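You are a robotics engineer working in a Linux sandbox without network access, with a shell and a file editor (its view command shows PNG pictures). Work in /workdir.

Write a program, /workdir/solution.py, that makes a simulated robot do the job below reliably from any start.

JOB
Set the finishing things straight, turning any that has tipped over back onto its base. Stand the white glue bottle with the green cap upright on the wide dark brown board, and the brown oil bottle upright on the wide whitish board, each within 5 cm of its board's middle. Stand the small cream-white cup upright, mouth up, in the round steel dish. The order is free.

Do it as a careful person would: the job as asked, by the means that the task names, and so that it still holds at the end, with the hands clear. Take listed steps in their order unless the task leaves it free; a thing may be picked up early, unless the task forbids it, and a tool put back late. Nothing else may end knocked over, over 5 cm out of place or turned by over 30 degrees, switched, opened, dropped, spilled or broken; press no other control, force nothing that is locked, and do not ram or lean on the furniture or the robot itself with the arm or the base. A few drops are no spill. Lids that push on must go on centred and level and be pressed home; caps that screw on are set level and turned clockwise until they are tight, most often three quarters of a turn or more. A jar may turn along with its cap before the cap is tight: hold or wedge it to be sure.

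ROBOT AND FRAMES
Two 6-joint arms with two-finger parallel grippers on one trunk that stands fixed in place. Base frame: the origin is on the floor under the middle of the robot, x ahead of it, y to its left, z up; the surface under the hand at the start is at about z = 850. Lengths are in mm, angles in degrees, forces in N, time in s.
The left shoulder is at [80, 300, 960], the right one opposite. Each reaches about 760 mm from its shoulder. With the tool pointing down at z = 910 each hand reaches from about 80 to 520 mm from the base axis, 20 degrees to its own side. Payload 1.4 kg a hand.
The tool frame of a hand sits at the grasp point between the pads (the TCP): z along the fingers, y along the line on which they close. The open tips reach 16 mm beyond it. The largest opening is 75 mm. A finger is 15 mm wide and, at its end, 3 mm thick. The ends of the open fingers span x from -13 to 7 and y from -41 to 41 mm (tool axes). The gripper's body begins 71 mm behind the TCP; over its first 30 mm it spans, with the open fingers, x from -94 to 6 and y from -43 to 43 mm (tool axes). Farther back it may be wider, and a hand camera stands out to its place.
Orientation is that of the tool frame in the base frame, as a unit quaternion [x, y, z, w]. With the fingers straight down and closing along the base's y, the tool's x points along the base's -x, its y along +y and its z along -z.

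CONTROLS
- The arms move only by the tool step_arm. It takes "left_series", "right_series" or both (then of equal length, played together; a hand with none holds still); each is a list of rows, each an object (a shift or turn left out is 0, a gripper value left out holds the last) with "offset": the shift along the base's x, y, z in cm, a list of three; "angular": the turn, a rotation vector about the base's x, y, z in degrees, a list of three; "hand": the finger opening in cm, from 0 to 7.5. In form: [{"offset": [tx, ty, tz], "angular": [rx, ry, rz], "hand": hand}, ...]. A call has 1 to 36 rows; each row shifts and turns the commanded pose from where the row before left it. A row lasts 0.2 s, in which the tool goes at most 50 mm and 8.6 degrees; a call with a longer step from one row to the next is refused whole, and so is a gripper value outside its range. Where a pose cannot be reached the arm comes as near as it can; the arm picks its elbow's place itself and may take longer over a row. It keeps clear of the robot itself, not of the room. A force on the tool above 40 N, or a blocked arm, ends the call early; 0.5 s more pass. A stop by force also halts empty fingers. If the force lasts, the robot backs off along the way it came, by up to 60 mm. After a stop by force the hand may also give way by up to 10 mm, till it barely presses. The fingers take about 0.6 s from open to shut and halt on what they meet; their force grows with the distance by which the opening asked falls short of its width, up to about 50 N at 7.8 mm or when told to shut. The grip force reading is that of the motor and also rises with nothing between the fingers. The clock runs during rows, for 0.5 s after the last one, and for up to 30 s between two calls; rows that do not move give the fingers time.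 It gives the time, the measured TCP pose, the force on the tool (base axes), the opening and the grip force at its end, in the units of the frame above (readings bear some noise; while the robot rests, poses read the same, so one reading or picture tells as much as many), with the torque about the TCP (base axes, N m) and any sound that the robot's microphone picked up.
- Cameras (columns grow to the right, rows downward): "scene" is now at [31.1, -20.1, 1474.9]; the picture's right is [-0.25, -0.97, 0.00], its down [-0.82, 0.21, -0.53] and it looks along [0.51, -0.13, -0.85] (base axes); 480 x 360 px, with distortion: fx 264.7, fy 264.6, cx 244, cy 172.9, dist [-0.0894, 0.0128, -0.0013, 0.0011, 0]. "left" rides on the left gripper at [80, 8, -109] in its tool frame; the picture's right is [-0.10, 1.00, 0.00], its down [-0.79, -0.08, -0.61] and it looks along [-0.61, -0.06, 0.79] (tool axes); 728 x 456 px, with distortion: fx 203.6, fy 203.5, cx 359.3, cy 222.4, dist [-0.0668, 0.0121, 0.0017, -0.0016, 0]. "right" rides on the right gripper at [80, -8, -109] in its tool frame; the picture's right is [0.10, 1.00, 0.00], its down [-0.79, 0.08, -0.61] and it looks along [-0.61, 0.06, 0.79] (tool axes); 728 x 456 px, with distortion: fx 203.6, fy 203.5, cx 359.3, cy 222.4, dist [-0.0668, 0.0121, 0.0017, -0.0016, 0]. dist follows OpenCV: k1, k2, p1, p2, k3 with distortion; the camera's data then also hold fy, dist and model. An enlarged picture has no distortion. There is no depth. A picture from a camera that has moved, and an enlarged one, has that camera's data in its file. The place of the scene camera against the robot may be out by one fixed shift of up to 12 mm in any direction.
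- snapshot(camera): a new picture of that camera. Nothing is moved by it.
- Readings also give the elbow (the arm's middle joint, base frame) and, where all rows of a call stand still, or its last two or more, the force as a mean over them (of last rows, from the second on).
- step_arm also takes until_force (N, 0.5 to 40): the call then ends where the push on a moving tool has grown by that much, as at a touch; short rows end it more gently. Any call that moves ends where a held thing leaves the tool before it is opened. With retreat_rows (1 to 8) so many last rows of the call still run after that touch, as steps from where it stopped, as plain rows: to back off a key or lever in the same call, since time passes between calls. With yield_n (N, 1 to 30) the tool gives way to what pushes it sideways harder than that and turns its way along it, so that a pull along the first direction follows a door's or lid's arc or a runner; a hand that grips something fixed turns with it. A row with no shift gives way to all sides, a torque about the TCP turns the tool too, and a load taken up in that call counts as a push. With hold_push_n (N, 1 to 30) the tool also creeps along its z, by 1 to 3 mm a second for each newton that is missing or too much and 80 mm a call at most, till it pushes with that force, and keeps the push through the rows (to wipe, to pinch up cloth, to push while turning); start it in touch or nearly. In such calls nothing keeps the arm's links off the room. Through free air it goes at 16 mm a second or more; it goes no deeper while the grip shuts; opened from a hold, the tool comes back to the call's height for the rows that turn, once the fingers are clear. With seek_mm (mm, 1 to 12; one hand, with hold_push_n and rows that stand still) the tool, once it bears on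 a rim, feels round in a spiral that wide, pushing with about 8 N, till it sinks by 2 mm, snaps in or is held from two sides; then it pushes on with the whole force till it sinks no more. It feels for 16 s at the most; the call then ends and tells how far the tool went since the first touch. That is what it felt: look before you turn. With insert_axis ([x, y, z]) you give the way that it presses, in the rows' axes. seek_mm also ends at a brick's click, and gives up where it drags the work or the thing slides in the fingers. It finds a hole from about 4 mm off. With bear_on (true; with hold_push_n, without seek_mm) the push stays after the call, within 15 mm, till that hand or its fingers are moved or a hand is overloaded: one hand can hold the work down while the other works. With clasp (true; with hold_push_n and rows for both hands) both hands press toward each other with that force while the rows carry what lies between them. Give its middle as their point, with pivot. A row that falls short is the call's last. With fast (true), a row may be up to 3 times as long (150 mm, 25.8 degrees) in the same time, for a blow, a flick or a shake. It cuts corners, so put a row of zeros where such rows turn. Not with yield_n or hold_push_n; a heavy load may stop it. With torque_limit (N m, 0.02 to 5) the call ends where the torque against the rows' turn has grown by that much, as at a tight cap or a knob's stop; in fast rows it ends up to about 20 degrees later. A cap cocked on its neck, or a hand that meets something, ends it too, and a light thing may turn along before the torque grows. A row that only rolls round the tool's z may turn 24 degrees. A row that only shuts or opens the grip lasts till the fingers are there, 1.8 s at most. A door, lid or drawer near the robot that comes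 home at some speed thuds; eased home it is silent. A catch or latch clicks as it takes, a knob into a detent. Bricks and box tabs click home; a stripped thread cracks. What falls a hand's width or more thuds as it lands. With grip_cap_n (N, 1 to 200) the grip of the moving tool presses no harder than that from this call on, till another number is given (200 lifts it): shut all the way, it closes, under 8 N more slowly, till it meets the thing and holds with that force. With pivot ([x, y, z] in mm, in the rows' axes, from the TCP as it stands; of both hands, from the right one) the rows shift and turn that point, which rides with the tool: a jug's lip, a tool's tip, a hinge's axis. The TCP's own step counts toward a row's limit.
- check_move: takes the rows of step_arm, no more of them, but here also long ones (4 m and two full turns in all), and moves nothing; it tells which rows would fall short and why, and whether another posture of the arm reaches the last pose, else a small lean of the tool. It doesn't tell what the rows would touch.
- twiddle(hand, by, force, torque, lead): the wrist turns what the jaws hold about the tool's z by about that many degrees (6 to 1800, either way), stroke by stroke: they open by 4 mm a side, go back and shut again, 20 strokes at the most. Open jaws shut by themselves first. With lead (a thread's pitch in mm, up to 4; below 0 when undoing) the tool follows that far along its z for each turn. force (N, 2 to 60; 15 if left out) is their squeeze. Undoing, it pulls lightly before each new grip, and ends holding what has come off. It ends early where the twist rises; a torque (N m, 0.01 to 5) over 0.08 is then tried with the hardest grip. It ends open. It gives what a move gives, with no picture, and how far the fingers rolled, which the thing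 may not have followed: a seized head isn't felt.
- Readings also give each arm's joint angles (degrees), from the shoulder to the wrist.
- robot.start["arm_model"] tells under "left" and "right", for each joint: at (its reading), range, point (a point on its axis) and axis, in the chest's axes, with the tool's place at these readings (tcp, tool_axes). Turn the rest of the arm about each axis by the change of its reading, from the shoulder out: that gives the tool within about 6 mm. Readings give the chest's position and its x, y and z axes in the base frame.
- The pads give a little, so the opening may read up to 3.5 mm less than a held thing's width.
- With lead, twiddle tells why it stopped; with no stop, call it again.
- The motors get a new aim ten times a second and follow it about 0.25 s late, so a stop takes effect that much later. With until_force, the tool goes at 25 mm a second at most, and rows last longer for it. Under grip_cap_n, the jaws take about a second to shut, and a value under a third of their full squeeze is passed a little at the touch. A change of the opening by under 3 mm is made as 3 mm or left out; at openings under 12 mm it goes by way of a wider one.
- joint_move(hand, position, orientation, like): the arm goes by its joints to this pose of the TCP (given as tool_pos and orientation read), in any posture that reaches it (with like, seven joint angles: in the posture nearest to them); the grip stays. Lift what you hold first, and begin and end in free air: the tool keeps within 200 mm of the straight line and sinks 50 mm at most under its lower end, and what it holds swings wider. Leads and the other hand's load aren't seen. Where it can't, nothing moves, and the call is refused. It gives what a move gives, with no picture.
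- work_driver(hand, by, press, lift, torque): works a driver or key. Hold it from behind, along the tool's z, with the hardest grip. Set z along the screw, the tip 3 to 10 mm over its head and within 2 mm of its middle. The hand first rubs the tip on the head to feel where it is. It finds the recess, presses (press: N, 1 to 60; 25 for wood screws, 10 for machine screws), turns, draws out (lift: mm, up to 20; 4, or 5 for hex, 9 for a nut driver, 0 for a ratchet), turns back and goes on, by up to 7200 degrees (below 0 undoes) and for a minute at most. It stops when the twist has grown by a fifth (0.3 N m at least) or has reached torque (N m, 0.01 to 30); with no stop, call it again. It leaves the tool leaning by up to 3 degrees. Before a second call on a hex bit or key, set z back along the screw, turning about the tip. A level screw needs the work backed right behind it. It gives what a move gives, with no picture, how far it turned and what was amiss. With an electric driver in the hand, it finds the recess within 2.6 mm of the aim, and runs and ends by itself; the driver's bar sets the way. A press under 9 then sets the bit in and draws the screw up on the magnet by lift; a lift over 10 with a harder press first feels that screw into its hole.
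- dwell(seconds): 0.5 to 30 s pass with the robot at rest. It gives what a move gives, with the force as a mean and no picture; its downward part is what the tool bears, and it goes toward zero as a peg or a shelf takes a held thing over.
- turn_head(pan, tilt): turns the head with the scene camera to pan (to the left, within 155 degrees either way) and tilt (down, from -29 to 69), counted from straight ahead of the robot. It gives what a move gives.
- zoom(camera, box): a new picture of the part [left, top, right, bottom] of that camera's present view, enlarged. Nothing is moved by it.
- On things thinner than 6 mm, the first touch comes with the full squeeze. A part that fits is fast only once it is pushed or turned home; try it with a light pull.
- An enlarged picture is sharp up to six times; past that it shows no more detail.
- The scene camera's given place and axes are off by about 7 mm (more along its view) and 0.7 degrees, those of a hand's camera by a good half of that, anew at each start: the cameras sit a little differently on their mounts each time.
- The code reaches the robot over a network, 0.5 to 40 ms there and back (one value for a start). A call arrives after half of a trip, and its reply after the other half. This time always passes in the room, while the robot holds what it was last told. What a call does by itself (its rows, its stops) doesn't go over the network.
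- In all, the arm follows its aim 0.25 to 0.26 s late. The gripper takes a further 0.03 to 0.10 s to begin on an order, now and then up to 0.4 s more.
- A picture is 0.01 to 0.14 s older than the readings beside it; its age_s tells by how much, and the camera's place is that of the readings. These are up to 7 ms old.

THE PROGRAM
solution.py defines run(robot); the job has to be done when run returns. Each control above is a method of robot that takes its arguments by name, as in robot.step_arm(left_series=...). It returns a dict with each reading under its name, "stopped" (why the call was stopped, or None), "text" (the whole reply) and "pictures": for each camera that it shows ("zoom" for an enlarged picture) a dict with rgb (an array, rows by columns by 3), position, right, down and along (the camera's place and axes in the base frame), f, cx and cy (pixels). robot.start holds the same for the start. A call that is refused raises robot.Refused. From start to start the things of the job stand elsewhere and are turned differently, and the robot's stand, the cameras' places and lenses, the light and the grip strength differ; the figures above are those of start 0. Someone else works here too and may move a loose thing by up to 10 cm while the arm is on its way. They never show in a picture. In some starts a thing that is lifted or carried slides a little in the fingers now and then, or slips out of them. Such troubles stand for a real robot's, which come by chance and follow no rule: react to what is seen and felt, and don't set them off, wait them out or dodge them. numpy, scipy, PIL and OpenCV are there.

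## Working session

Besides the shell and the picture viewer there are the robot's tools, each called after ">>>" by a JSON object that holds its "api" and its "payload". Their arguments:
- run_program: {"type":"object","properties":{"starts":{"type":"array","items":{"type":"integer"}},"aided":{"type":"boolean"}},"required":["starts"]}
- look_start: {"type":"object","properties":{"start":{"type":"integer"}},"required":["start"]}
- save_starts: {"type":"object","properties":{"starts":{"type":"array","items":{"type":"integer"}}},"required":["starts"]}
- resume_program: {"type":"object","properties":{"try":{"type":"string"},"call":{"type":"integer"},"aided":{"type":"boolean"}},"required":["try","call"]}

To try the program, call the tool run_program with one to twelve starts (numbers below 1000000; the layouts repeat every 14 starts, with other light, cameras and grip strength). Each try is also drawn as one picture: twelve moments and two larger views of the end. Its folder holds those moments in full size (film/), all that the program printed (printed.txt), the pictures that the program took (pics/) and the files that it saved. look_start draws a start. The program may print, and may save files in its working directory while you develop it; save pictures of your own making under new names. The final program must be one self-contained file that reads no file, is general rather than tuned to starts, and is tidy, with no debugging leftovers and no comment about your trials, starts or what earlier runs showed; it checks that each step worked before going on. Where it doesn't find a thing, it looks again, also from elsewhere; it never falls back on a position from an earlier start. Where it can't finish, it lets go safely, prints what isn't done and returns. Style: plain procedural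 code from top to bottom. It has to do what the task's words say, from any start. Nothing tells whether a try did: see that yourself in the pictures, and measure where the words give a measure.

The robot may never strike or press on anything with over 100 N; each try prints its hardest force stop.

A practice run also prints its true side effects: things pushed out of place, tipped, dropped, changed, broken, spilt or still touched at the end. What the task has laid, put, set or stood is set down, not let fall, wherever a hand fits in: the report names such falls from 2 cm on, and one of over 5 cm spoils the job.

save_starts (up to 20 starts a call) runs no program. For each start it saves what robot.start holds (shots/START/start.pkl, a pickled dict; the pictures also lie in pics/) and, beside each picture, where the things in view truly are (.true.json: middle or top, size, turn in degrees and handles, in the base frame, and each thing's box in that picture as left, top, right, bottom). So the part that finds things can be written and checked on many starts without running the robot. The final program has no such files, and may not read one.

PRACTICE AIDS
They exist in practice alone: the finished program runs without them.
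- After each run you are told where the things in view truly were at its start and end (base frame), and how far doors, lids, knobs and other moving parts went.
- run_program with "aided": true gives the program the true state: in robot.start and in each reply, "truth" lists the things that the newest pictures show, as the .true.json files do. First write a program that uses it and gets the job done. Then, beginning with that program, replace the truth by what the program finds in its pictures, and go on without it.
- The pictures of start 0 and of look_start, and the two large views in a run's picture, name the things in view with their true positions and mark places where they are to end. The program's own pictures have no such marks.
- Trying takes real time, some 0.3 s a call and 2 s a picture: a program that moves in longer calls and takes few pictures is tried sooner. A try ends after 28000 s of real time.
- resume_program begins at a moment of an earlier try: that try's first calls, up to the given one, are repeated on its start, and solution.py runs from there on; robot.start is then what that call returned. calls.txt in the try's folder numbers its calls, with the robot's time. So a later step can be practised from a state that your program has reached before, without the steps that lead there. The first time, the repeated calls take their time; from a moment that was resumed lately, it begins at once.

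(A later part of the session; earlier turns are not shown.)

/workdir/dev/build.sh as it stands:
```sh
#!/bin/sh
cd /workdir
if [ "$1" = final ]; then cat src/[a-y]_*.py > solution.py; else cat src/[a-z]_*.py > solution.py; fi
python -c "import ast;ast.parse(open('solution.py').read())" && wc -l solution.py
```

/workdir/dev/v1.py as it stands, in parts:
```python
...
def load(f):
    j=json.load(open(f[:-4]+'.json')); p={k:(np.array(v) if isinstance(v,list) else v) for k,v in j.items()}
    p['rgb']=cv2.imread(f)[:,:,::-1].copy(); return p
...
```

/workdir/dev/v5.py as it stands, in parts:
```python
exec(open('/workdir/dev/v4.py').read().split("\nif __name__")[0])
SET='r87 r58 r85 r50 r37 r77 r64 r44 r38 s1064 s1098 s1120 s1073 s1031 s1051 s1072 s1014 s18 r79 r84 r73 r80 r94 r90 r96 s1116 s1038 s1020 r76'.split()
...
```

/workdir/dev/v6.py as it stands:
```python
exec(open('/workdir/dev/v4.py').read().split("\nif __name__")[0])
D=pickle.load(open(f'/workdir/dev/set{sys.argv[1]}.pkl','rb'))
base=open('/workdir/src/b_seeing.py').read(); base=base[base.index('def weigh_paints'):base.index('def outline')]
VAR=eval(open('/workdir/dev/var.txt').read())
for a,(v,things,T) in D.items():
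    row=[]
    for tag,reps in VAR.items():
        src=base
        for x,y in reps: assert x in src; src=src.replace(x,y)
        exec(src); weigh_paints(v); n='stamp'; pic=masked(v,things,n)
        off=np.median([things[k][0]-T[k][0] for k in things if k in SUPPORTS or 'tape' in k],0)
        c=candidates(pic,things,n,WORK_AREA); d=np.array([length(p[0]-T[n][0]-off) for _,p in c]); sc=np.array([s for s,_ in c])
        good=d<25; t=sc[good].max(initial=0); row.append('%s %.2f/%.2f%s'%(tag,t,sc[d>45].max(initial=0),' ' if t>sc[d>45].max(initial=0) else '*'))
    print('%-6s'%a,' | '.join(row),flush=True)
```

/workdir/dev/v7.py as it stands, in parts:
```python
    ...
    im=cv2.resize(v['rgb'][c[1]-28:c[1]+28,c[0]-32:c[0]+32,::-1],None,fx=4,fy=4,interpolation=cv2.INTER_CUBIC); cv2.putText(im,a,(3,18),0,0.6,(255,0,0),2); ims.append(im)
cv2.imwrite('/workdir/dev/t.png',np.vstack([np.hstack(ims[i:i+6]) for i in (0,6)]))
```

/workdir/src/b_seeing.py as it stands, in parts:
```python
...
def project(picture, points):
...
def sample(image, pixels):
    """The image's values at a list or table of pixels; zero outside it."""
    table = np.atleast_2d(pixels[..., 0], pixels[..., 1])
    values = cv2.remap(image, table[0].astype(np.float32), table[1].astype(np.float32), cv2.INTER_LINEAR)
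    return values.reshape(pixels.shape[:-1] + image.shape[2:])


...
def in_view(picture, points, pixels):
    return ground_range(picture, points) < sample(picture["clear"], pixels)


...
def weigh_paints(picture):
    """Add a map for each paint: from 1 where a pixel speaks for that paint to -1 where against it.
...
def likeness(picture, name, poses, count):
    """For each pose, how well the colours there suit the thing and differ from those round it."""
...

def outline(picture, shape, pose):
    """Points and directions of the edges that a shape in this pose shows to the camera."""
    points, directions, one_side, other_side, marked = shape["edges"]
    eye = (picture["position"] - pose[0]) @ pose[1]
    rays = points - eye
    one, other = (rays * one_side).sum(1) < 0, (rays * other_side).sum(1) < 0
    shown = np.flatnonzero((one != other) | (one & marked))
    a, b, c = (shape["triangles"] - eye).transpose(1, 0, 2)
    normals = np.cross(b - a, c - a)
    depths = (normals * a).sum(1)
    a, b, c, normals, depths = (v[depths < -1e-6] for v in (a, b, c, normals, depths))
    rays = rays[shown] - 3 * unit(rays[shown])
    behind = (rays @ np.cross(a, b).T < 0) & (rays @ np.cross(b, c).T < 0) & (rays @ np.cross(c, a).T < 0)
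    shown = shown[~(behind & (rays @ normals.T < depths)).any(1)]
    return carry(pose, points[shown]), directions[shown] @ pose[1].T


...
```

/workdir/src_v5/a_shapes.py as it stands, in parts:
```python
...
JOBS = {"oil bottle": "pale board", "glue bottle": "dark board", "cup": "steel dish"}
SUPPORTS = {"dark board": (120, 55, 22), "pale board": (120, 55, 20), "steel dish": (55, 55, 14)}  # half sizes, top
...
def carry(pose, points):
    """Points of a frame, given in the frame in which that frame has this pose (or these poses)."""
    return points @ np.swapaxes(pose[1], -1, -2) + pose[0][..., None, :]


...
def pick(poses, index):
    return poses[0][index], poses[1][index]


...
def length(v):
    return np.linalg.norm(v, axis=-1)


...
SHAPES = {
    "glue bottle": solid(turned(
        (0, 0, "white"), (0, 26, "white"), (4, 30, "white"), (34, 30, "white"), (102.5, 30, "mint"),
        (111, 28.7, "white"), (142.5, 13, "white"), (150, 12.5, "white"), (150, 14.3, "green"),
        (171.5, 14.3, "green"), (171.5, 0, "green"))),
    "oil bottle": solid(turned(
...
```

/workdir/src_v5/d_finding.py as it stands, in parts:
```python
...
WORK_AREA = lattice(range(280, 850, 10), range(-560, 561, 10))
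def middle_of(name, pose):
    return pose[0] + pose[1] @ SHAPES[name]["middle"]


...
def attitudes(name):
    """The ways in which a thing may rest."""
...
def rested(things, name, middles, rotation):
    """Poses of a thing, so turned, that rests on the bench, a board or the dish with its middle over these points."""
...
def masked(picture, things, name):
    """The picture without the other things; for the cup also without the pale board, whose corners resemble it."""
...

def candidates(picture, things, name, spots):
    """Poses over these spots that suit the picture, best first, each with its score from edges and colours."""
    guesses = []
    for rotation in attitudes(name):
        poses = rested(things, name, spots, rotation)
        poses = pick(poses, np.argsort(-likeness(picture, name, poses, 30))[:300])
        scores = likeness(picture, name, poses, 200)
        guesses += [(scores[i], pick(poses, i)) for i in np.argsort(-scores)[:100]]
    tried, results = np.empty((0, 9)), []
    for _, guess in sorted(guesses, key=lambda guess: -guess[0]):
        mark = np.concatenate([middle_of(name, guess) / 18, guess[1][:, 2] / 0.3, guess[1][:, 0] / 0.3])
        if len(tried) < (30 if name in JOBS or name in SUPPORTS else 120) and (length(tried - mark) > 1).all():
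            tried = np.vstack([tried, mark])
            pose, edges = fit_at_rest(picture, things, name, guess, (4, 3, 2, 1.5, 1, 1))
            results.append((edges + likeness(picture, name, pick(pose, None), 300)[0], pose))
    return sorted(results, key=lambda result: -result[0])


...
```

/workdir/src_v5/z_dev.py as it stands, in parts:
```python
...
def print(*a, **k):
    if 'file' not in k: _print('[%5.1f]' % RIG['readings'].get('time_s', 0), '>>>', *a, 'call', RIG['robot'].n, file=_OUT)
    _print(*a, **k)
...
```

```bash
cd /workdir; export OMP_NUM_THREADS=1 OPENBLAS_NUM_THREADS=1; cat dev/v1.py | head -40; (timeout 560 python dev/v6.py 0 > /tmp/v6_0.txt 2>&1 &  timeout 560 python dev/v6.py 1 > /tmp/v6_1.txt 2>&1; wait); cat /tmp/v6_0.txt /tmp/v6_1.txt
```

```text
exec(open('/workdir/dev/lib.py').read())
def load(f):
    j=json.load(open(f[:-4]+'.json')); p={k:(np.array(v) if isinstance(v,list) else v) for k,v in j.items()}
    p['rgb']=cv2.imread(f)[:,:,::-1].copy(); return p
if __name__=='__main__':
  rows={}
  for f in glob.glob('/workdir/runs/*/pics/000_scene.png')+glob.glob('/workdir/shots/*/pics/000_scene.png'):
    d=f.split('/')[3]; s=int(d.split('start')[-1])
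    if s in rows: continue
    try: p=load(f)
    except Exception as e: continue
    v=sample(p['rgb'],project(p,lattice(range(380,800,8),range(-400,400,8)))).astype(float); v=v[v.sum(1)>0]
    rows[s]=(np.median(v,0),(v[:,0]>250).mean(),(v[:,1]>250).mean())
  print(len(rows))
  L=sorted(rows.items(),key=lambda r:r[1][0][1])
  for s,r in L[:8]+L[-14:]: print(s,r[0],'%.2f %.2f'%r[1:])
  M=np.array([r[0] for _,r in L]); print(np.percentile(M[:,0]/M[:,1],[0,5,50,95,100]).round(2).tolist(),np.percentile(M[:,1]/M[:,2],[0,5,50,95,100]).round(2).tolist())
r87    new 0.00/0.67* | nobeech 0.00/0.51* | around1 0.00/0.67* | local 0.00/0.68*
r85    new 0.00/0.84* | nobeech 0.00/0.54* | around1 0.84/0.70  | local 0.00/0.85*
r37    new 0.89/0.67  | nobeech 0.00/0.45* | around1 0.46/0.66* | local 0.00/0.66*
r64    new 0.00/0.79* | nobeech 0.68/0.40  | around1 0.86/0.74  | local 0.00/0.79*
r38    new 0.00/0.78* | nobeech 0.85/0.45  | around1 0.00/0.74* | local 0.00/0.81*
s1098  new 0.00/0.71* | nobeech 0.00/0.56* | around1 0.00/0.62* | local 0.00/0.73*
s1073  new 0.82/0.59  | nobeech 0.00/0.64* | around1 0.00/0.76* | local 0.00/0.64*
s1051  new 0.00/0.74* | nobeech 0.00/0.66* | around1 0.00/0.65* | local 0.00/0.78*
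s1014  new 0.00/0.82* | nobeech 0.00/0.56* | around1 0.00/0.70* | local 0.00/0.88*
r79    new 0.88/0.66  | nobeech 0.87/0.54  | around1 0.89/0.70  | local 0.77/0.67 
r73    new 0.81/0.65  | nobeech 0.80/0.50  | around1 0.72/0.74* | local 0.64/0.62 
r94    new 0.76/0.66  | nobeech 0.77/0.48  | around1 0.72/0.64  | local 0.59/0.65*
r96    new 0.85/0.55  | nobeech 0.83/0.52  | around1 0.86/0.66  | local 0.75/0.50 
s1038  new 0.76/0.45  | nobeech 0.76/0.45  | around1 0.81/0.63  | local 0.68/0.48 
r76    new 0.83/0.62  | nobeech 0.79/0.42  | around1 0.78/0.72  | local 0.75/0.65 
r58    new 0.00/0.88* | nobeech 0.00/0.40* | around1 0.00/0.63* | local 0.00/0.93*
r50    new 0.00/0.58* | nobeech 0.00/0.56* | around1 0.00/0.59* | local 0.00/0.61*
r77    new 0.00/0.76* | nobeech 0.65/0.36  | around1 0.00/0.79* | local 0.00/0.75*
r44    new 0.00/0.81* | nobeech 0.00/0.39* | around1 0.68/0.65  | local 0.00/0.85*
s1064  new 0.00/0.82* | nobeech 0.00/0.81* | around1 0.00/0.81* | local 0.00/0.84*
s1120  new 0.00/0.77* | nobeech 0.00/0.59* | around1 0.00/0.62* | local 0.00/0.81*
s1031  new 0.00/0.70* | nobeech 0.00/0.68* | around1 0.00/0.70* | local 0.00/0.63*
s1072  new 0.00/0.75* | nobeech 0.00/0.61* | around1 0.00/0.66* | local 0.00/0.74*
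s18    new 0.00/0.74* | nobeech 0.00/0.60* | around1 0.00/0.66* | local 0.86/0.73 
r84    new 0.87/0.56  | nobeech 0.86/0.43  | around1 0.89/0.57  | local 0.00/0.57*
r80    new 0.75/0.67  | nobeech 0.74/0.54  | around1 0.00/0.62* | local 0.00/0.67*
r90    new 0.00/0.70* | nobeech 0.00/0.43* | around1 0.00/0.64* | local 0.00/0.75*
s1116  new 0.87/0.52  | nobeech 0.87/0.51  | around1 0.81/0.58  | local 0.00/0.49*
s1020  new 0.88/0.71  | nobeech 0.86/0.59  | around1 0.74/0.75* | local 0.73/0.71 
```

```bash
cd /workdir; export OMP_NUM_THREADS=1 OPENBLAS_NUM_THREADS=1; cat dev/lib.py | head -30; cat > dev/w1.py <<'E'
exec(open('/workdir/dev/v4.py').read().split("\nif __name__")[0])
tiles=[]
for k in '01':
    D=pickle.load(open(f'/workdir/dev/set{k}.pkl','rb'))
    for a,(v,things,T) in D.items():
        if a[0]!='r': continue
        px=project(v,middle_of('stamp',T['stamp'])[None])[0].astype(int)
        im=np.pad(v['rgb'],((60,60),(60,60),(0,0)))[px[1]:px[1]+120,px[0]:px[0]+120]
        im=cv2.resize(im,(240,240),interpolation=cv2.INTER_CUBIC); cv2.putText(im,a,(4,16),0,0.5,(255,0,0),1); tiles.append(im)
        sh=v['rgb'].shape
print(sh,len(tiles))
tiles+= [np.zeros_like(tiles[0])]*(-len(tiles)%6)
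cv2.imwrite('/workdir/dev/t.png',np.vstack([np.hstack(tiles[i:i+6]) for i in range(0,len(tiles),6)])[:,:,::-1])
E
python dev/w1.py
```

```text
import sys,glob,pickle,json,time,os
sys.path.insert(0,'/workdir/dev')
for _f in sorted(glob.glob('/workdir/src/[a-y]_*.py')): exec(compile(open(_f).read(),_f,'exec'))
import fit0
from tile import tile
fit0.NAMES.update({'measure':'tape measure','stamp':'rubber stamp'})
KEY={'glue':'glue bottle','oil':'oil bottle','cup':'cup','dish':'steel dish','roll':'tape roll','walnut':'dark board','ash':'pale board','measure':'tape measure','stamp':'stamp'}
def truth_of(s): return {KEY[k]:v for k,v in fit0.true_poses(fit0.layout_truth(s)).items()}
def truth_from(things): return {KEY[k]:v for k,v in fit0.true_poses(things).items()}
def getpic(e): return dict(list(e[2]['pictures'].values())[0])
np.set_printoptions(suppress=True,linewidth=200,precision=1)
def overlay(c,items,scale=2,crop=None,extra=None):
    im=cv2.resize(c['rgb'][:,:,::-1].copy(),None,fx=scale,fy=scale,interpolation=cv2.INTER_CUBIC);allp=[]
    for sh,pose in items:
        X,_=outline(c,SHAPES[sh] if isinstance(sh,str) else sh,pose);uv=project(c,X)
        ok=in_view(c,X,uv) if 'clear' in c else np.ones(len(X),bool)
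        for p,o in zip((uv+.5)*scale-.5,ok): cv2.circle(im,(int(round(p[0])),int(round(p[1]))),1,(0,0,255) if o else (255,128,0),-1)
        allp.append(uv*scale)
    if extra is not None:
        for p in (project(c,extra)+.5)*scale-.5: cv2.circle(im,(int(round(p[0])),int(round(p[1]))),2,(0,255,0),-1)
    if crop is not None:
        if np.isscalar(crop):
            P=np.vstack(allp);a=np.maximum(P.min(0)-crop,0).astype(int);b=(P.max(0)+crop).astype(int)
        else: a,b=np.array(crop).reshape(2,2)*scale
        im=im[a[1]:b[1],a[0]:b[0]]
    return im
RIG.update({"root errors":{h:np.zeros(3) for h in SIDE},"joint errors":{h:np.zeros(6) for h in SIDE},"mounts":{},"homes":{h:np.array([0,26.5,93,60,0,0.]) for h in SIDE}})
(358, 480, 3) 17
```

View /workdir/dev/t.png

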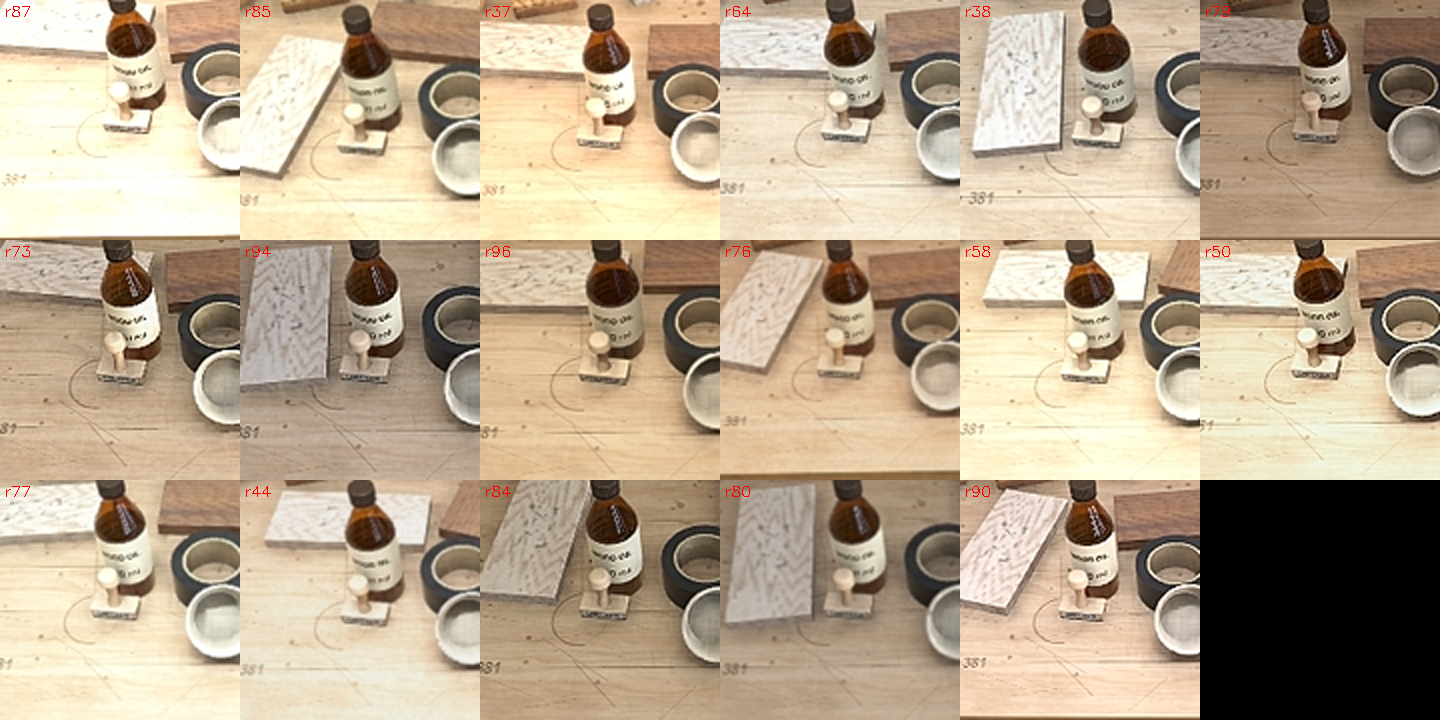

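```bash
cd /workdir; export OMP_NUM_THREADS=1 OPENBLAS_NUM_THREADS=1; cat > dev/w2.py <<'E'
exec(open('/workdir/dev/v4.py').read().split("\nif __name__")[0])
D=pickle.load(open(f'/workdir/dev/set{sys.argv[1]}.pkl','rb'))
def busy_map(p,half,blur):
    t=p['tones']*np.float32([1,3,3])
    g=np.sqrt(sum((cv2.Sobel(t,cv2.CV_32F,dx,1-dx)/4)**2 for dx in (0,1)).sum(-1))
    return cv2.GaussianBlur(g**2/(g**2+half**2),(0,0),blur)
def busy(p,name,poses,m,count=60):
    pts=carry(poses,SHAPES[name]['skin'][:count]); px=project(p,pts); s=in_view(p,pts,px)
    return (sample(m,px)*s).sum(1)/(0.5*s.sum(1)+0.5*count)
def rank(p,things,name,T,off,f):
    G=[]
    for r in attitudes(name):
        poses=rested(things,name,WORK_AREA,r)
        poses=pick(poses,np.argsort(-f(poses,30))[:300]); sc=f(poses,200)
        G+=[(sc[i],pick(poses,i)) for i in np.argsort(-sc)[:100]]
    tried=np.empty((0,9))
    for s,g in sorted(G,key=lambda g:-g[0]):
        mark=np.concatenate([middle_of(name,g)/18,g[1][:,2]/.3,g[1][:,0]/.3])
        if (length(tried-mark)>1).all():
            tried=np.vstack([tried,mark])
            if length((g[0]-T[0]-off)[:2])<14 and abs(g[1][:,0]@T[1][:,0])>0.93: return len(tried)
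            if len(tried)>400: break
    return 999
for a,(v,things,T) in D.items():
    weigh_paints(v); n='stamp'; pic=masked(v,things,n)
    off=np.median([things[k][0]-T[k][0] for k in things if k in SUPPORTS or 'tape' in k],0)
    row=[]
    for half,blur,w in ((.15,1.5,0),(.15,1.5,1),(.15,1.5,2),(.3,1.5,2),(.3,1.5,4)):
        m=busy_map(pic,half,blur)
        row.append(rank(pic,things,n,T[n],off,lambda P,c:likeness(pic,n,P,c)+w*busy(pic,n,P,m,min(c,100))))
    print('%-6s'%a,*['%4d'%r for r in row],flush=True)
E
(timeout 560 python dev/w2.py 0 > /tmp/a0.txt 2>&1 &  timeout 560 python dev/w2.py 1 > /tmp/a1.txt 2>&1; wait); cat /tmp/a0.txt /tmp/a1.txt
```

```text
r87     209    1    2    2    5
r85     137    1    1    3   94
r37     107    1    1    1   28
r64     999    9    1    9   92
r38     127    2    1   10  199
s1098   999    1    1    3   15
s1073    88    1    4    4   21
s1051   999    7    2   10  135
s1014   999    2    2   27  118
r79      13    1    1    1  235
r73       6    1    3   41  211
r94      20    1   13   67  999
r96     999    1    1    3  174
s1038     1    1   11   78  999
r76     999    1    2   19  264
r58     230    1    1    4   41
r50     999    1    1    4   19
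r77     156    2    2   13   98
r44     285    1    1    7  146
s1064   222    6    2    6   64
s1120   152    1    1    2   47
s1031   999    1    1    7  121
s1072   999    1    2    6  143
s18     999    5    1    3  161
r84      12    1    1   35  999
r80      98    8   69  127  999
r90     195    1    3    9  117
s1116     3    1   13   62  999
s1020    18    1    1    4  221
```

```bash
cd /workdir; export OMP_NUM_THREADS=1 OPENBLAS_NUM_THREADS=1; python - <<'E'
import re
p='src/b_seeing.py'; s=open(p).read()
s=s.replace('''def outline(picture, shape, pose):''','''def detail(picture, name, poses, count):
    """For each pose, how rich in edges the picture is there."""
    steepness = length(length(np.stack(np.gradient(2 * picture["tones"] * [1, 3, 3], axis=(0, 1)), -1)))
    richness = gaussian_filter(steepness ** 2 / (steepness ** 2 + 0.15 ** 2), 1.5)
    points = carry(poses, SHAPES[name]["skin"][:count])
    pixels = project(picture, points)
    seen = in_view(picture, points, pixels)
    return (sample(richness, pixels) * seen).sum(1) / (0.5 * seen.sum(1) + 0.5 * count)


def outline(picture, shape, pose):''')
open(p,'w').write(s)
p='src/d_finding.py'; s=open(p).read()
old=s[s.index('def candidates'):s.index('    tried, results = np.empty')]
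new='''def candidates(picture, things, name, spots):
    """Poses over these spots that suit the picture, best first, each with its score from edges and colours.

    The stamp has the colour of the bench, so it is sought where there are edges as well.
    """
    guesses, clues = [], (likeness, detail) if name == "stamp" else (likeness,)
    for rotation in attitudes(name):
        poses = rested(things, name, spots, rotation)
        for count, keep in ((30, 300), (200, 100)):
            scores = sum(clue(picture, name, poses, count) for clue in clues)
            poses = pick(poses, np.argsort(-scores)[:keep])
        guesses += [(score, pick(poses, i)) for i, score in enumerate(-np.sort(-scores)[:keep])]
'''
s=s.replace(old,new)
open(p,'w').write(s)
E
cat > dev/var.txt <<'E'
{'new':[],
 'nobeech':[('(shades > ceiling).any(1))','(shades > ceiling).any(1) & (paint not in ("beech","wood","print")))')]}
E
python -c "
exec(open('/workdir/dev/lib.py').read()); print(len(SHAPES['stamp']['skin']))"
(timeout 560 python dev/v6.py 0 > /tmp/v6_0.txt 2>&1 &  timeout 560 python dev/v6.py 1 > /tmp/v6_1.txt 2>&1; wait); cat /tmp/v6_0.txt /tmp/v6_1.txt
```

```text
519
r87    new 0.85/0.69  | nobeech 0.52/0.51 
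r85    new 0.87/0.84  | nobeech 0.65/0.54 
r37    new 0.88/0.65  | nobeech 0.55/0.46 
r64    new 0.87/0.76  | nobeech 0.83/0.42 
r38    new 0.88/0.77  | nobeech 0.85/0.45 
s1098  new 0.74/0.62  | nobeech 0.32/0.59*
s1073  new 0.83/0.67  | nobeech 0.51/0.64*
s1051  new 0.86/0.72  | nobeech 0.47/0.68*
s1014  new 0.77/0.80* | nobeech 0.67/0.55 
r79    new 0.88/0.66  | nobeech 0.87/0.54 
r73    new 0.80/0.65  | nobeech 0.79/0.47 
r94    new 0.76/0.66  | nobeech 0.75/0.49 
r96    new 0.85/0.53  | nobeech 0.83/0.52 
s1038  new 0.76/0.44  | nobeech 0.76/0.44 
r76    new 0.82/0.62  | nobeech 0.78/0.41 
r58    new 0.89/0.87  | nobeech 0.57/0.37 
r50    new 0.74/0.59  | nobeech 0.55/0.57*
r77    new 0.77/0.76  | nobeech 0.65/0.38 
r44    new 0.70/0.80* | nobeech 0.53/0.45 
s1064  new 0.89/0.83  | nobeech 0.38/0.81*
s1120  new 0.88/0.77  | nobeech 0.46/0.58*
s1031  new 0.84/0.70  | nobeech 0.53/0.68*
s1072  new 0.79/0.74  | nobeech 0.47/0.63*
s18    new 0.83/0.64  | nobeech 0.41/0.60*
r84    new 0.87/0.59  | nobeech 0.87/0.43 
r80    new 0.75/0.64  | nobeech 0.74/0.54 
r90    new 0.90/0.70  | nobeech 0.87/0.46 
s1116  new 0.88/0.52  | nobeech 0.88/0.51 
s1020  new 0.89/0.64  | nobeech 0.87/0.59 
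```

```bash
cd /workdir; export OMP_NUM_THREADS=1 OPENBLAS_NUM_THREADS=1; python - <<'E'
p='src/d_finding.py'; s=open(p).read()
old=s[s.index('        for count, keep in ((30'):s.index('    tried, results = np.empty')]
new='''        poses = pick(poses, np.argsort(-sum(clue(picture, name, poses, 30) for clue in clues))[:300])
        scores = sum(clue(picture, name, poses, 200) for clue in clues)
        guesses += [(scores[i], pick(poses, i)) for i in np.argsort(-scores)[:100]]
'''
s=s.replace(old,new).replace('len(tried) < (30 if name in JOBS or name in SUPPORTS else 120) and','len(tried) < 30 and')
open(p,'w').write(s)
E
cat > dev/w3.py <<'E'
exec(open('/workdir/dev/v4.py').read().split("\nif __name__")[0])
D=pickle.load(open(f'/workdir/dev/set{sys.argv[1]}.pkl','rb'))
for a,(v,things,T) in D.items():
    row=[]; weigh_paints(v)
    off=np.median([things[k][0]-T[k][0] for k in things if k in SUPPORTS or 'tape' in k],0)
    for n in ('tape roll','tape measure','stamp'):
        pic=masked(v,things,n)
        c=candidates(pic,things,n,WORK_AREA); d=np.array([length(p[0]-T[n][0]-off) for _,p in c]); sc=np.array([s for s,_ in c])
        good=d<25; t=sc[good].max(initial=0); row.append('%s %.2f/%.2f%s'%(n,t,sc[d>45].max(initial=0),' ' if t>sc[d>45].max(initial=0) else '*'))
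    print('%-6s'%a,' | '.join(row),flush=True)
E
(timeout 560 python dev/w3.py 0 > /tmp/v6_0.txt 2>&1 &  timeout 560 python dev/w3.py 1 > /tmp/v6_1.txt 2>&1; wait); cat /tmp/v6_0.txt /tmp/v6_1.txt
```

```text
r87    tape roll 1.19/0.36  | tape measure 1.32/0.00  | stamp 0.85/0.69 
r85    tape roll 1.19/0.39  | tape measure 1.25/0.72  | stamp 0.87/0.84 
r37    tape roll 1.26/0.41  | tape measure 1.08/0.73  | stamp 0.88/0.62 
r64    tape roll 1.30/0.32  | tape measure 1.28/0.45  | stamp 0.87/0.76 
r38    tape roll 1.28/0.29  | tape measure 1.20/0.58  | stamp 0.88/0.77 
s1098  tape roll 1.04/0.42  | tape measure 1.20/0.65  | stamp 0.74/0.61 
s1073  tape roll 1.15/0.34  | tape measure 1.23/0.61  | stamp 0.83/0.55 
s1051  tape roll 1.16/0.40  | tape measure 1.14/0.77  | stamp 0.86/0.67 
s1014  tape roll 1.13/0.48  | tape measure 1.29/0.00  | stamp 0.77/0.80*
r79    tape roll 1.31/0.41  | tape measure 1.06/0.64  | stamp 0.88/0.66 
r73    tape roll 1.38/0.34  | tape measure 1.15/0.33  | stamp 0.79/0.46 
r94    tape roll 1.39/0.31  | tape measure 1.03/0.35  | stamp 0.76/0.66 
r96    tape roll 1.22/0.31  | tape measure 1.16/0.59  | stamp 0.85/0.53 
s1038  tape roll 1.23/0.33  | tape measure 1.08/0.64  | stamp 0.76/0.44 
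r76    tape roll 1.21/0.40  | tape measure 1.12/0.56  | stamp 0.82/0.62 
r58    tape roll 1.21/0.41  | tape measure 1.24/0.61  | stamp 0.89/0.87 
r50    tape roll 1.25/0.30  | tape measure 1.27/0.00  | stamp 0.73/0.59 
r77    tape roll 1.22/0.33  | tape measure 1.23/0.38  | stamp 0.77/0.76 
r44    tape roll 1.18/0.31  | tape measure 1.18/0.00  | stamp 0.69/0.78*
s1064  tape roll 1.15/0.33  | tape measure 1.21/0.65  | stamp 0.89/0.83 
s1120  tape roll 1.18/0.44  | tape measure 1.11/0.00  | stamp 0.88/0.67 
s1031  tape roll 1.27/0.39  | tape measure 1.22/0.60  | stamp 0.84/0.57 
s1072  tape roll 1.15/0.31  | tape measure 1.32/0.00  | stamp 0.79/0.68 
s18    tape roll 1.17/0.28  | tape measure 1.16/0.33  | stamp 0.83/0.64 
r84    tape roll 1.32/0.43  | tape measure 1.06/0.63  | stamp 0.87/0.45 
r80    tape roll 1.27/0.25  | tape measure 0.98/0.12  | stamp 0.75/0.62 
r90    tape roll 1.29/0.33  | tape measure 1.24/0.56  | stamp 0.90/0.70 
s1116  tape roll 1.30/0.23  | tape measure 1.21/0.70  | stamp 0.88/0.52 
s1020  tape roll 1.25/0.32  | tape measure 1.16/0.76  | stamp 0.89/0.64 
```

```bash
cd /workdir; awk 'length>120{print FILENAME": "FNR}' src/[a-y]_*.py; dev/build.sh; cat dev/summ.py | head -40
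```

```text
1364 solution.py
import json,glob,pickle,sys,os
for s in sorted(int(x) for x in os.listdir('shots')):
    if len(sys.argv)>1 and str(s) not in sys.argv[1:]: continue
    if not os.path.exists(f'shots/{s}/start.pkl'): continue
    d=pickle.load(open(f'shots/{s}/start.pkl','rb'))
    print('==',s,d['left_tool_pos'],d['right_tool_pos'],d['head pan, tilt'],d['chest position'], d['pictures']['scene']['position'])
    th={}
    for c in ['scene','left','right']:
        for t in json.load(open(f'shots/{s}/pics/000_{c}.true.json'))['things']:
            t.setdefault('centre',t.get('top',[0,0,0])); th[(t['name'],tuple(t['centre']))]=t
    for k in sorted(th):
        t=th[k]
        if 'shaving' in t['name']: continue
        print('  ',t['name'].ljust(18),t['centre'],t.get('size'),'yaw',t.get('yaw'),'tilt',t.get('tilt'),t.get('foot_top_z'))
```

>>> {"api": "run_program", "payload": {"starts": [87,1064,1098,1120,1073,1116], "aided": true}}

```text
start 87: the program ran to its end; ended at 324 s after 185 calls; force stops 0; side effects: none; picture: runs/023_start87/film.png
truly, at the start (base frame, mm): glue bottle middle [491.0, -253.0, 879.0], turned -1.0 degrees; walnut board middle [700.0, 10.0, 861.0], turned -82.0 degrees; oil bottle middle [564.0, 155.0, 944.0], turned -90.0 degrees; ash board middle [700.0, 280.0, 860.0], turned -96.0 degrees; oil dish middle [473.0, 27.0, 891.0], turned -85.0 degrees; spare dish top [631.0, -278.0, 864.0], turned -168.0 degrees; lid middle [488.0, -332.0, 878.0], turned -1.0 degrees; rubber stamp middle [515.0, 170.0, 889.0], turned -96.0 degrees; tape measure middle [500.0, -110.0, 883.0], turned -90.0 degrees; steel parts dish middle [631.0, -278.0, 871.0], turned -168.0 degrees; lid middle [564.0, 155.0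, 1033.0], turned -90.0 degrees; duct tape middle [567.0, 40.0, 874.0], turned -90.0 degrees; oak rail middle [500.0, 620.0, 865.0], turned -90.0 degrees; wood shaving middle [650.0, -520.0, 853.0], turned 8.0 degrees; right bench drawer middle [579.0, -515.0, 695.0], slid to 0.0 (shut 0.0, open 360.0); middle bench drawer middle [579.0, 75.0, 695.0], slid to 0.0 (shut 0.0, open 360.0)
truly, at the end (base frame, mm): glue bottle middle [711.0, 8.0, 956.0], turned 54.0 degrees; walnut board middle [700.0, 10.0, 861.0], turned -82.0 degrees; oil bottle middle [699.0, 283.0, 964.0], turned -74.0 degrees; ash board middle [700.0, 280.0, 860.0], turned -96.0 degrees; oil dish middle [629.0, -279.0, 887.0], turned 176.0 degrees; spare dish top [631.0, -278.0, 864.0], turned -168.0 degrees; oak rail middle [500.0, 620.0, 865.0], turned -90.0 degrees; vice screw bar middle [285.0, -800.0, 896.0], turned to 0.0 degrees (shut 0.0, open 200.0); ash offcut middle [415.0, 740.0, 862.0], turned -60.0 degrees; vice jaw middle [360.0, -800.0, 920.0], slid to 0.0 (shut 0.0, open 80.0); walnut offcut middle [480.0, 770.0, 862.0], turned -90.0 degrees; oak stick middle [620.0, -630.0, 862.0], turned 0.0 degrees; wood shaving middle [640.0, -450.0, 852.0], turned -128.0 degrees; wood shaving middle [650.0, -520.0, 853.0], turned 8.0 degrees
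truly, parts that move: right bench drawer slides from 0 (shut) to 360 (open) mm: 0 at the start, 0 to 0 on the way, 0 at the end; middle bench drawer slides from 0 (shut) to 360 (open) mm: 0 at the start, 0 to 0 on the way, 0 at the end; vice screw bar turns from 0 (shut) to 200 (open) degrees: 0 at the start, 0 to 0 on the way, 0 at the end; vice jaw slides from 0 (shut) to 80 (open) mm: 0 at the start, 0 to 0 on the way, 0 at the end; right dowel slides from 0 (shut) to 14 (open) mm: 0 at the start, 0 to 0 on the way, 0 at the end
Both bottles and the cup stand upright on their places.

start 1064: the program ran to its end; ended at 310 s after 184 calls; force stops 0; side effects: none; picture: runs/023_start1064/film.png
truly, at the start (base frame, mm): glue bottle middle [347.0, -272.0, 880.0], turned -17.0 degrees; walnut board middle [714.0, -91.0, 861.0], turned 179.0 degrees; oil bottle middle [514.0, 105.0, 944.0], turned -90.0 degrees; ash board middle [596.0, 229.0, 860.0], turned -5.0 degrees; oil dish middle [423.0, -23.0, 891.0], turned -85.0 degrees; lid middle [323.0, -348.0, 880.0], turned -17.0 degrees; steel parts dish middle [513.0, -377.0, 871.0], turned 128.0 degrees; tape measure middle [450.0, -160.0, 883.0], turned -90.0 degrees; rubber stamp middle [465.0, 120.0, 889.0], turned -96.0 degrees; lid middle [514.0, 105.0, 1033.0], turned -90.0 degrees; oak rail middle [450.0, 570.0, 865.0], turned -90.0 degrees; wood shaving middle [590.0, -500.0, 852.0], turned -128.0 degrees; duct tape middle [517.0, -10.0, 874.0], turned -90.0 degrees; right dowel middle [670.0, 460.0, 898.0], slid to 0.0 (shut 0.0, open 14.0); glue brush middle [720.0, -280.0, 857.0], turned -90.0 degrees; wood shaving middle [600.0, -570.0, 853.0], turned 8.0 degrees
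truly, at the end (base frame, mm): glue bottle middle [722.0, -86.0, 956.0], turned -176.0 degrees; walnut board middle [714.0, -91.0, 861.0], turned 179.0 degrees; oil bottle middle [599.0, 230.0, 964.0], turned -75.0 degrees; ash board middle [596.0, 229.0, 860.0], turned -5.0 degrees; oil dish middle [514.0, -380.0, 887.0], turned -150.0 degrees; spare dish top [513.0, -377.0, 864.0], turned 128.0 degrees; oak rail middle [450.0, 570.0, 865.0], turned -90.0 degrees; ash offcut middle [365.0, 690.0, 862.0], turned -60.0 degrees; walnut offcut middle [430.0, 720.0, 862.0], turned -90.0 degrees; steel parts dish middle [513.0, -377.0, 871.0], turned 128.0 degrees; vice screw bar middle [235.0, -850.0, 896.0], turned to 0.0 degrees (shut 0.0, open 200.0); vice jaw middle [310.0, -850.0, 920.0], slid to 0.0 (shut 0.0, open 80.0); wood shaving middle [590.0, -500.0, 852.0], turned -128.0 degrees; wood shaving middle [600.0, -570.0, 853.0], turned 8.0 degrees; oak stick middle [570.0, -680.0, 862.0], turned 0.0 degrees; tape measure middle [450.0, -160.0, 883.0], turned -90.0 degrees
truly, parts that move: right dowel slides from 0 (shut) to 14 (open) mm: 0 at the start, 0 to 0 on the way, 0 at the end; middle bench drawer slides from 0 (shut) to 360 (open) mm: 0 at the start, 0 to 0 on the way, 0 at the end; vice jaw slides from 0 (shut) to 80 (open) mm: 0 at the start, 0 to 0 on the way, 0 at the end; vice screw bar turns from 0 (shut) to 200 (open) degrees: 0 at the start, 0 to 0 on the way, 0 at the end; right bench drawer slides from 0 (shut) to 360 (open) mm: 0 at the start, 0 to 0 on the way, 0 at the end
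Both bottles and the cup stand upright on their places.

start 1098: the program ran to its end; ended at 387 s after 203 calls; force stops 0; side effects: none; picture: runs/023_start1098/film.png
truly, at the start (base frame, mm): glue bottle middle [541.0, -303.0, 879.0], turned -1.0 degrees; walnut board middle [757.0, -33.0, 861.0], turned -83.0 degrees; oil bottle middle [614.0, 105.0, 944.0], turned -90.0 degrees; ash board middle [687.0, 249.0, 860.0], turned -14.0 degrees; oil dish middle [523.0, -23.0, 891.0], turned -85.0 degrees; spare dish top [690.0, -296.0, 864.0], turned -23.0 degrees; rubber stamp middle [565.0, 120.0, 889.0], turned -96.0 degrees; lid middle [538.0, -382.0, 878.0], turned -1.0 degrees; oak rail middle [550.0, 570.0, 865.0], turned -90.0 degrees; lid middle [614.0, 105.0, 1033.0], turned -90.0 degrees; vice jaw middle [410.0, -850.0, 920.0], slid to 0.0 (shut 0.0, open 80.0); right bench drawer middle [629.0, -565.0, 695.0], slid to 0.0 (shut 0.0, open 360.0); oak stick middle [670.0, -680.0, 862.0], turned 0.0 degrees; wood shaving middle [700.0, -570.0, 853.0], turned 8.0 degrees; duct tape middle [617.0, -10.0, 874.0], turned -90.0 degrees; ash offcut middle [465.0, 690.0, 862.0], turned -60.0 degrees
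truly, at the end (base frame, mm): glue bottle middle [747.0, -45.0, 956.0], turned 52.0 degrees; walnut board middle [757.0, -33.0, 861.0], turned -83.0 degrees; oil bottle middle [682.0, 242.0, 964.0], turned -78.0 degrees; ash board middle [687.0, 249.0, 860.0], turned -14.0 degrees; oil dish middle [690.0, -300.0, 887.0], turned 143.0 degrees; spare dish top [690.0, -296.0, 864.0], turned -23.0 degrees; ash offcut middle [465.0, 690.0, 862.0], turned -60.0 degrees; oak rail middle [550.0, 570.0, 865.0], turned -90.0 degrees; walnut offcut middle [530.0, 720.0, 862.0], turned -90.0 degrees; vice screw bar middle [335.0, -850.0, 896.0], turned to 0.0 degrees (shut 0.0, open 200.0); vice jaw middle [410.0, -850.0, 920.0], slid to 0.0 (shut 0.0, open 80.0)
truly, parts that move: vice jaw slides from 0 (shut) to 80 (open) mm: 0 at the start, 0 to 0 on the way, 0 at the end; right bench drawer slides from 0 (shut) to 360 (open) mm: 0 at the start, 0 to 0 on the way, 0 at the end; right dowel slides from 0 (shut) to 14 (open) mm: 0 at the start, 0 to 0 on the way, 0 at the end; middle bench drawer slides from 0 (shut) to 360 (open) mm: 0 at the start, 0 to 0 on the way, 0 at the end; left bench drawer slides from 0 (shut) to 360 (open) mm: 0 at the start, 0 to 0 on the way, 0 at the end; vice screw bar turns from 0 (shut) to 200 (open) degrees: 0 at the start, 0 to 0 on the way, 0 at the end
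Trouble: the cup lies otherwise than it seemed
Both bottles and the cup stand upright on their places.

start 1120: the program ran to its end; ended at 312 s after 180 calls; force stops 0; side effects: none; picture: runs/023_start1120/film.png
truly, at the start (base frame, mm): glue bottle middle [347.0, -272.0, 880.0], turned -17.0 degrees; walnut board middle [714.0, -91.0, 861.0], turned 179.0 degrees; oil bottle middle [514.0, 105.0, 944.0], turned -90.0 degrees; ash board middle [596.0, 229.0, 860.0], turned -5.0 degrees; oil dish middle [423.0, -23.0, 891.0], turned -85.0 degrees; lid middle [323.0, -348.0, 880.0], turned -17.0 degrees; steel parts dish middle [513.0, -377.0, 871.0], turned 128.0 degrees; tape measure middle [450.0, -160.0, 883.0], turned -90.0 degrees; rubber stamp middle [465.0, 120.0, 889.0], turned -96.0 degrees; oak rail middle [450.0, 570.0, 865.0], turned -90.0 degrees; lid middle [514.0, 105.0, 1033.0], turned -90.0 degrees; duct tape middle [517.0, -10.0, 874.0], turned -90.0 degrees; right dowel middle [670.0, 460.0, 898.0], slid to 0.0 (shut 0.0, open 14.0); glue brush middle [720.0, -280.0, 857.0], turned -90.0 degrees; wood shaving middle [600.0, -570.0, 853.0], turned 8.0 degrees; wood shaving middle [650.0, -540.0, 854.0], turned -146.0 degrees
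truly, at the end (base frame, mm): glue bottle middle [717.0, -86.0, 956.0], turned -171.0 degrees; walnut board middle [714.0, -91.0, 861.0], turned 179.0 degrees; oil bottle middle [600.0, 232.0, 964.0], turned -77.0 degrees; ash board middle [596.0, 229.0, 860.0], turned -5.0 degrees; oil dish middle [515.0, -379.0, 887.0], turned -164.0 degrees; spare dish top [513.0, -377.0, 864.0], turned 128.0 degrees; oak rail middle [450.0, 570.0, 865.0], turned -90.0 degrees; ash offcut middle [365.0, 690.0, 862.0], turned -60.0 degrees; walnut offcut middle [430.0, 720.0, 862.0], turned -90.0 degrees; steel parts dish middle [513.0, -377.0, 871.0], turned 128.0 degrees; vice screw bar middle [235.0, -850.0, 896.0], turned to 0.0 degrees (shut 0.0, open 200.0); vice jaw middle [310.0, -850.0, 920.0], slid to 0.0 (shut 0.0, open 80.0); wood shaving middle [590.0, -500.0, 852.0], turned -128.0 degrees; wood shaving middle [600.0, -570.0, 853.0], turned 8.0 degrees; oak stick middle [570.0, -680.0, 862.0], turned 0.0 degrees; tape measure middle [450.0, -160.0, 883.0], turned -90.0 degrees
truly, parts that move: right dowel slides from 0 (shut) to 14 (open) mm: 0 at the start, 0 to 0 on the way, 0 at the end; middle bench drawer slides from 0 (shut) to 360 (open) mm: 0 at the start, 0 to 0 on the way, 0 at the end; left bench drawer slides from 0 (shut) to 360 (open) mm: 0 at the start, 0 to 0 on the way, 0 at the end; vice jaw slides from 0 (shut) to 80 (open) mm: 0 at the start, 0 to 0 on the way, 0 at the end; vice screw bar turns from 0 (shut) to 200 (open) degrees: 0 at the start, 0 to 0 on the way, 0 at the end; right bench drawer slides from 0 (shut) to 360 (open) mm: 0 at the start, 0 to 0 on the way, 0 at the end
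Both bottles and the cup stand upright on their places.

start 1073: the program ran to its end; ended at 394 s after 213 calls; force stops 0; side effects: none; picture: runs/023_start1073/film.png
truly, at the start (base frame, mm): glue bottle middle [541.0, -303.0, 879.0], turned -1.0 degrees; walnut board middle [742.0, -60.0, 861.0], turned -90.0 degrees; oil bottle middle [614.0, 105.0, 944.0], turned -90.0 degrees; ash board middle [746.0, 255.0, 860.0], turned 86.0 degrees; oil dish middle [523.0, -23.0, 891.0], turned -85.0 degrees; spare dish top [669.0, -339.0, 864.0], turned -61.0 degrees; rubber stamp middle [565.0, 120.0, 889.0], turned -96.0 degrees; lid middle [538.0, -382.0, 878.0], turned -1.0 degrees; oak rail middle [550.0, 570.0, 865.0], turned -90.0 degrees; vice screw bar middle [335.0, -850.0, 896.0], turned to 0.0 degrees (shut 0.0, open 200.0); vice jaw middle [410.0, -850.0, 920.0], slid to 0.0 (shut 0.0, open 80.0); lid middle [614.0, 105.0, 1033.0], turned -90.0 degrees; right bench drawer middle [629.0, -565.0, 695.0], slid to 0.0 (shut 0.0, open 360.0); oak stick middle [670.0, -680.0, 862.0], turned 0.0 degrees; duct tape middle [617.0, -10.0, 874.0], turned -90.0 degrees; steel parts dish middle [669.0, -339.0, 871.0], turned -61.0 degrees
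truly, at the end (base frame, mm): glue bottle middle [745.0, -50.0, 956.0], turned 59.0 degrees; walnut board middle [742.0, -60.0, 861.0], turned -90.0 degrees; oil bottle middle [750.0, 253.0, 964.0], turned -73.0 degrees; ash board middle [746.0, 255.0, 860.0], turned 86.0 degrees; oil dish middle [670.0, -340.0, 887.0], turned -169.0 degrees; spare dish top [669.0, -339.0, 864.0], turned -61.0 degrees; ash offcut middle [465.0, 690.0, 862.0], turned -60.0 degrees; oak rail middle [550.0, 570.0, 865.0], turned -90.0 degrees; vice screw bar middle [335.0, -850.0, 896.0], turned to 0.0 degrees (shut 0.0, open 200.0); walnut offcut middle [530.0, 720.0, 862.0], turned -90.0 degrees; vice jaw middle [410.0, -850.0, 920.0], slid to 0.0 (shut 0.0, open 80.0)
truly, parts that move: vice screw bar turns from 0 (shut) to 200 (open) degrees: 0 at the start, 0 to 0 on the way, 0 at the end; vice jaw slides from 0 (shut) to 80 (open) mm: 0 at the start, 0 to 0 on the way, 0 at the end; right bench drawer slides from 0 (shut) to 360 (open) mm: 0 at the start, 0 to 0 on the way, 0 at the end; right dowel slides from 0 (shut) to 14 (open) mm: 0 at the start, 0 to 0 on the way, 0 at the end; middle bench drawer slides from 0 (shut) to 360 (open) mm: 0 at the start, 0 to 0 on the way, 0 at the end; left bench drawer slides from 0 (shut) to 360 (open) mm: 0 at the start, 0 to 0 on the way, 0 at the end
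Trouble: the right arm was stopped: stopped in row 8 (right hand): the held thing left the tool; the commanded pose is now the measured one
Both bottles and the cup stand upright on their places.

start 1116: the program ran to its end; ended at 296 s after 172 calls; force stops 0; side effects: none; picture: runs/023_start1116/film.png
truly, at the start (base frame, mm): glue bottle middle [441.0, -303.0, 879.0], turned -1.0 degrees; walnut board middle [725.0, -98.0, 861.0], turned -177.0 degrees; oil bottle middle [514.0, 105.0, 944.0], turned -90.0 degrees; ash board middle [560.0, 234.0, 860.0], turned 6.0 degrees; oil dish middle [423.0, -23.0, 891.0], turned -85.0 degrees; spare dish top [564.0, -344.0, 864.0], turned -158.0 degrees; rubber stamp middle [465.0, 120.0, 889.0], turned -96.0 degrees; lid middle [438.0, -382.0, 878.0], turned -1.0 degrees; lid middle [514.0, 105.0, 1033.0], turned -90.0 degrees; oak rail middle [450.0, 570.0, 865.0], turned -90.0 degrees; right bench drawer middle [529.0, -565.0, 695.0], slid to 0.0 (shut 0.0, open 360.0); oak stick middle [570.0, -680.0, 862.0], turned 0.0 degrees; right dowel middle [670.0, 460.0, 898.0], slid to 0.0 (shut 0.0, open 14.0); steel parts dish middle [564.0, -344.0, 871.0], turned -158.0 degrees; duct tape middle [517.0, -10.0, 874.0], turned -90.0 degrees; walnut stick middle [570.0, -755.0, 862.0], turned 5.0 degrees
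truly, at the end (base frame, mm): glue bottle middle [726.0, -90.0, 956.0], turned 34.0 degrees; walnut board middle [725.0, -98.0, 861.0], turned -177.0 degrees; oil bottle middle [564.0, 226.0, 964.0], turned -76.0 degrees; ash board middle [560.0, 234.0, 860.0], turned 6.0 degrees; oil dish middle [566.0, -345.0, 887.0], turned -162.0 degrees; spare dish top [564.0, -344.0, 864.0], turned -158.0 degrees; oak rail middle [450.0, 570.0, 865.0], turned -90.0 degrees; ash offcut middle [365.0, 690.0, 862.0], turned -60.0 degrees; walnut offcut middle [430.0, 720.0, 862.0], turned -90.0 degrees; vice jaw middle [310.0, -850.0, 920.0], slid to 0.0 (shut 0.0, open 80.0); vice screw bar middle [235.0, -850.0, 896.0], turned to 0.0 degrees (shut 0.0, open 200.0); wood shaving middle [590.0, -500.0, 852.0], turned -128.0 degrees; steel parts dish middle [564.0, -344.0, 871.0], turned -158.0 degrees; wood shaving middle [600.0, -570.0, 853.0], turned 8.0 degrees; oak stick middle [570.0, -680.0, 862.0], turned 0.0 degrees; tape measure middle [450.0, -160.0, 883.0], turned -90.0 degrees
truly, parts that move: right bench drawer slides from 0 (shut) to 360 (open) mm: 0 at the start, 0 to 0 on the way, 0 at the end; right dowel slides from 0 (shut) to 14 (open) mm: 0 at the start, 0 to 0 on the way, 0 at the end; middle bench drawer slides from 0 (shut) to 360 (open) mm: 0 at the start, 0 to 0 on the way, 0 at the end; vice jaw slides from 0 (shut) to 80 (open) mm: 0 at the start, 0 to 0 on the way, 0 at the end; vice screw bar turns from 0 (shut) to 200 (open) degrees: 0 at the start, 0 to 0 on the way, 0 at the end
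Both bottles and the cup stand upright on their places.
```

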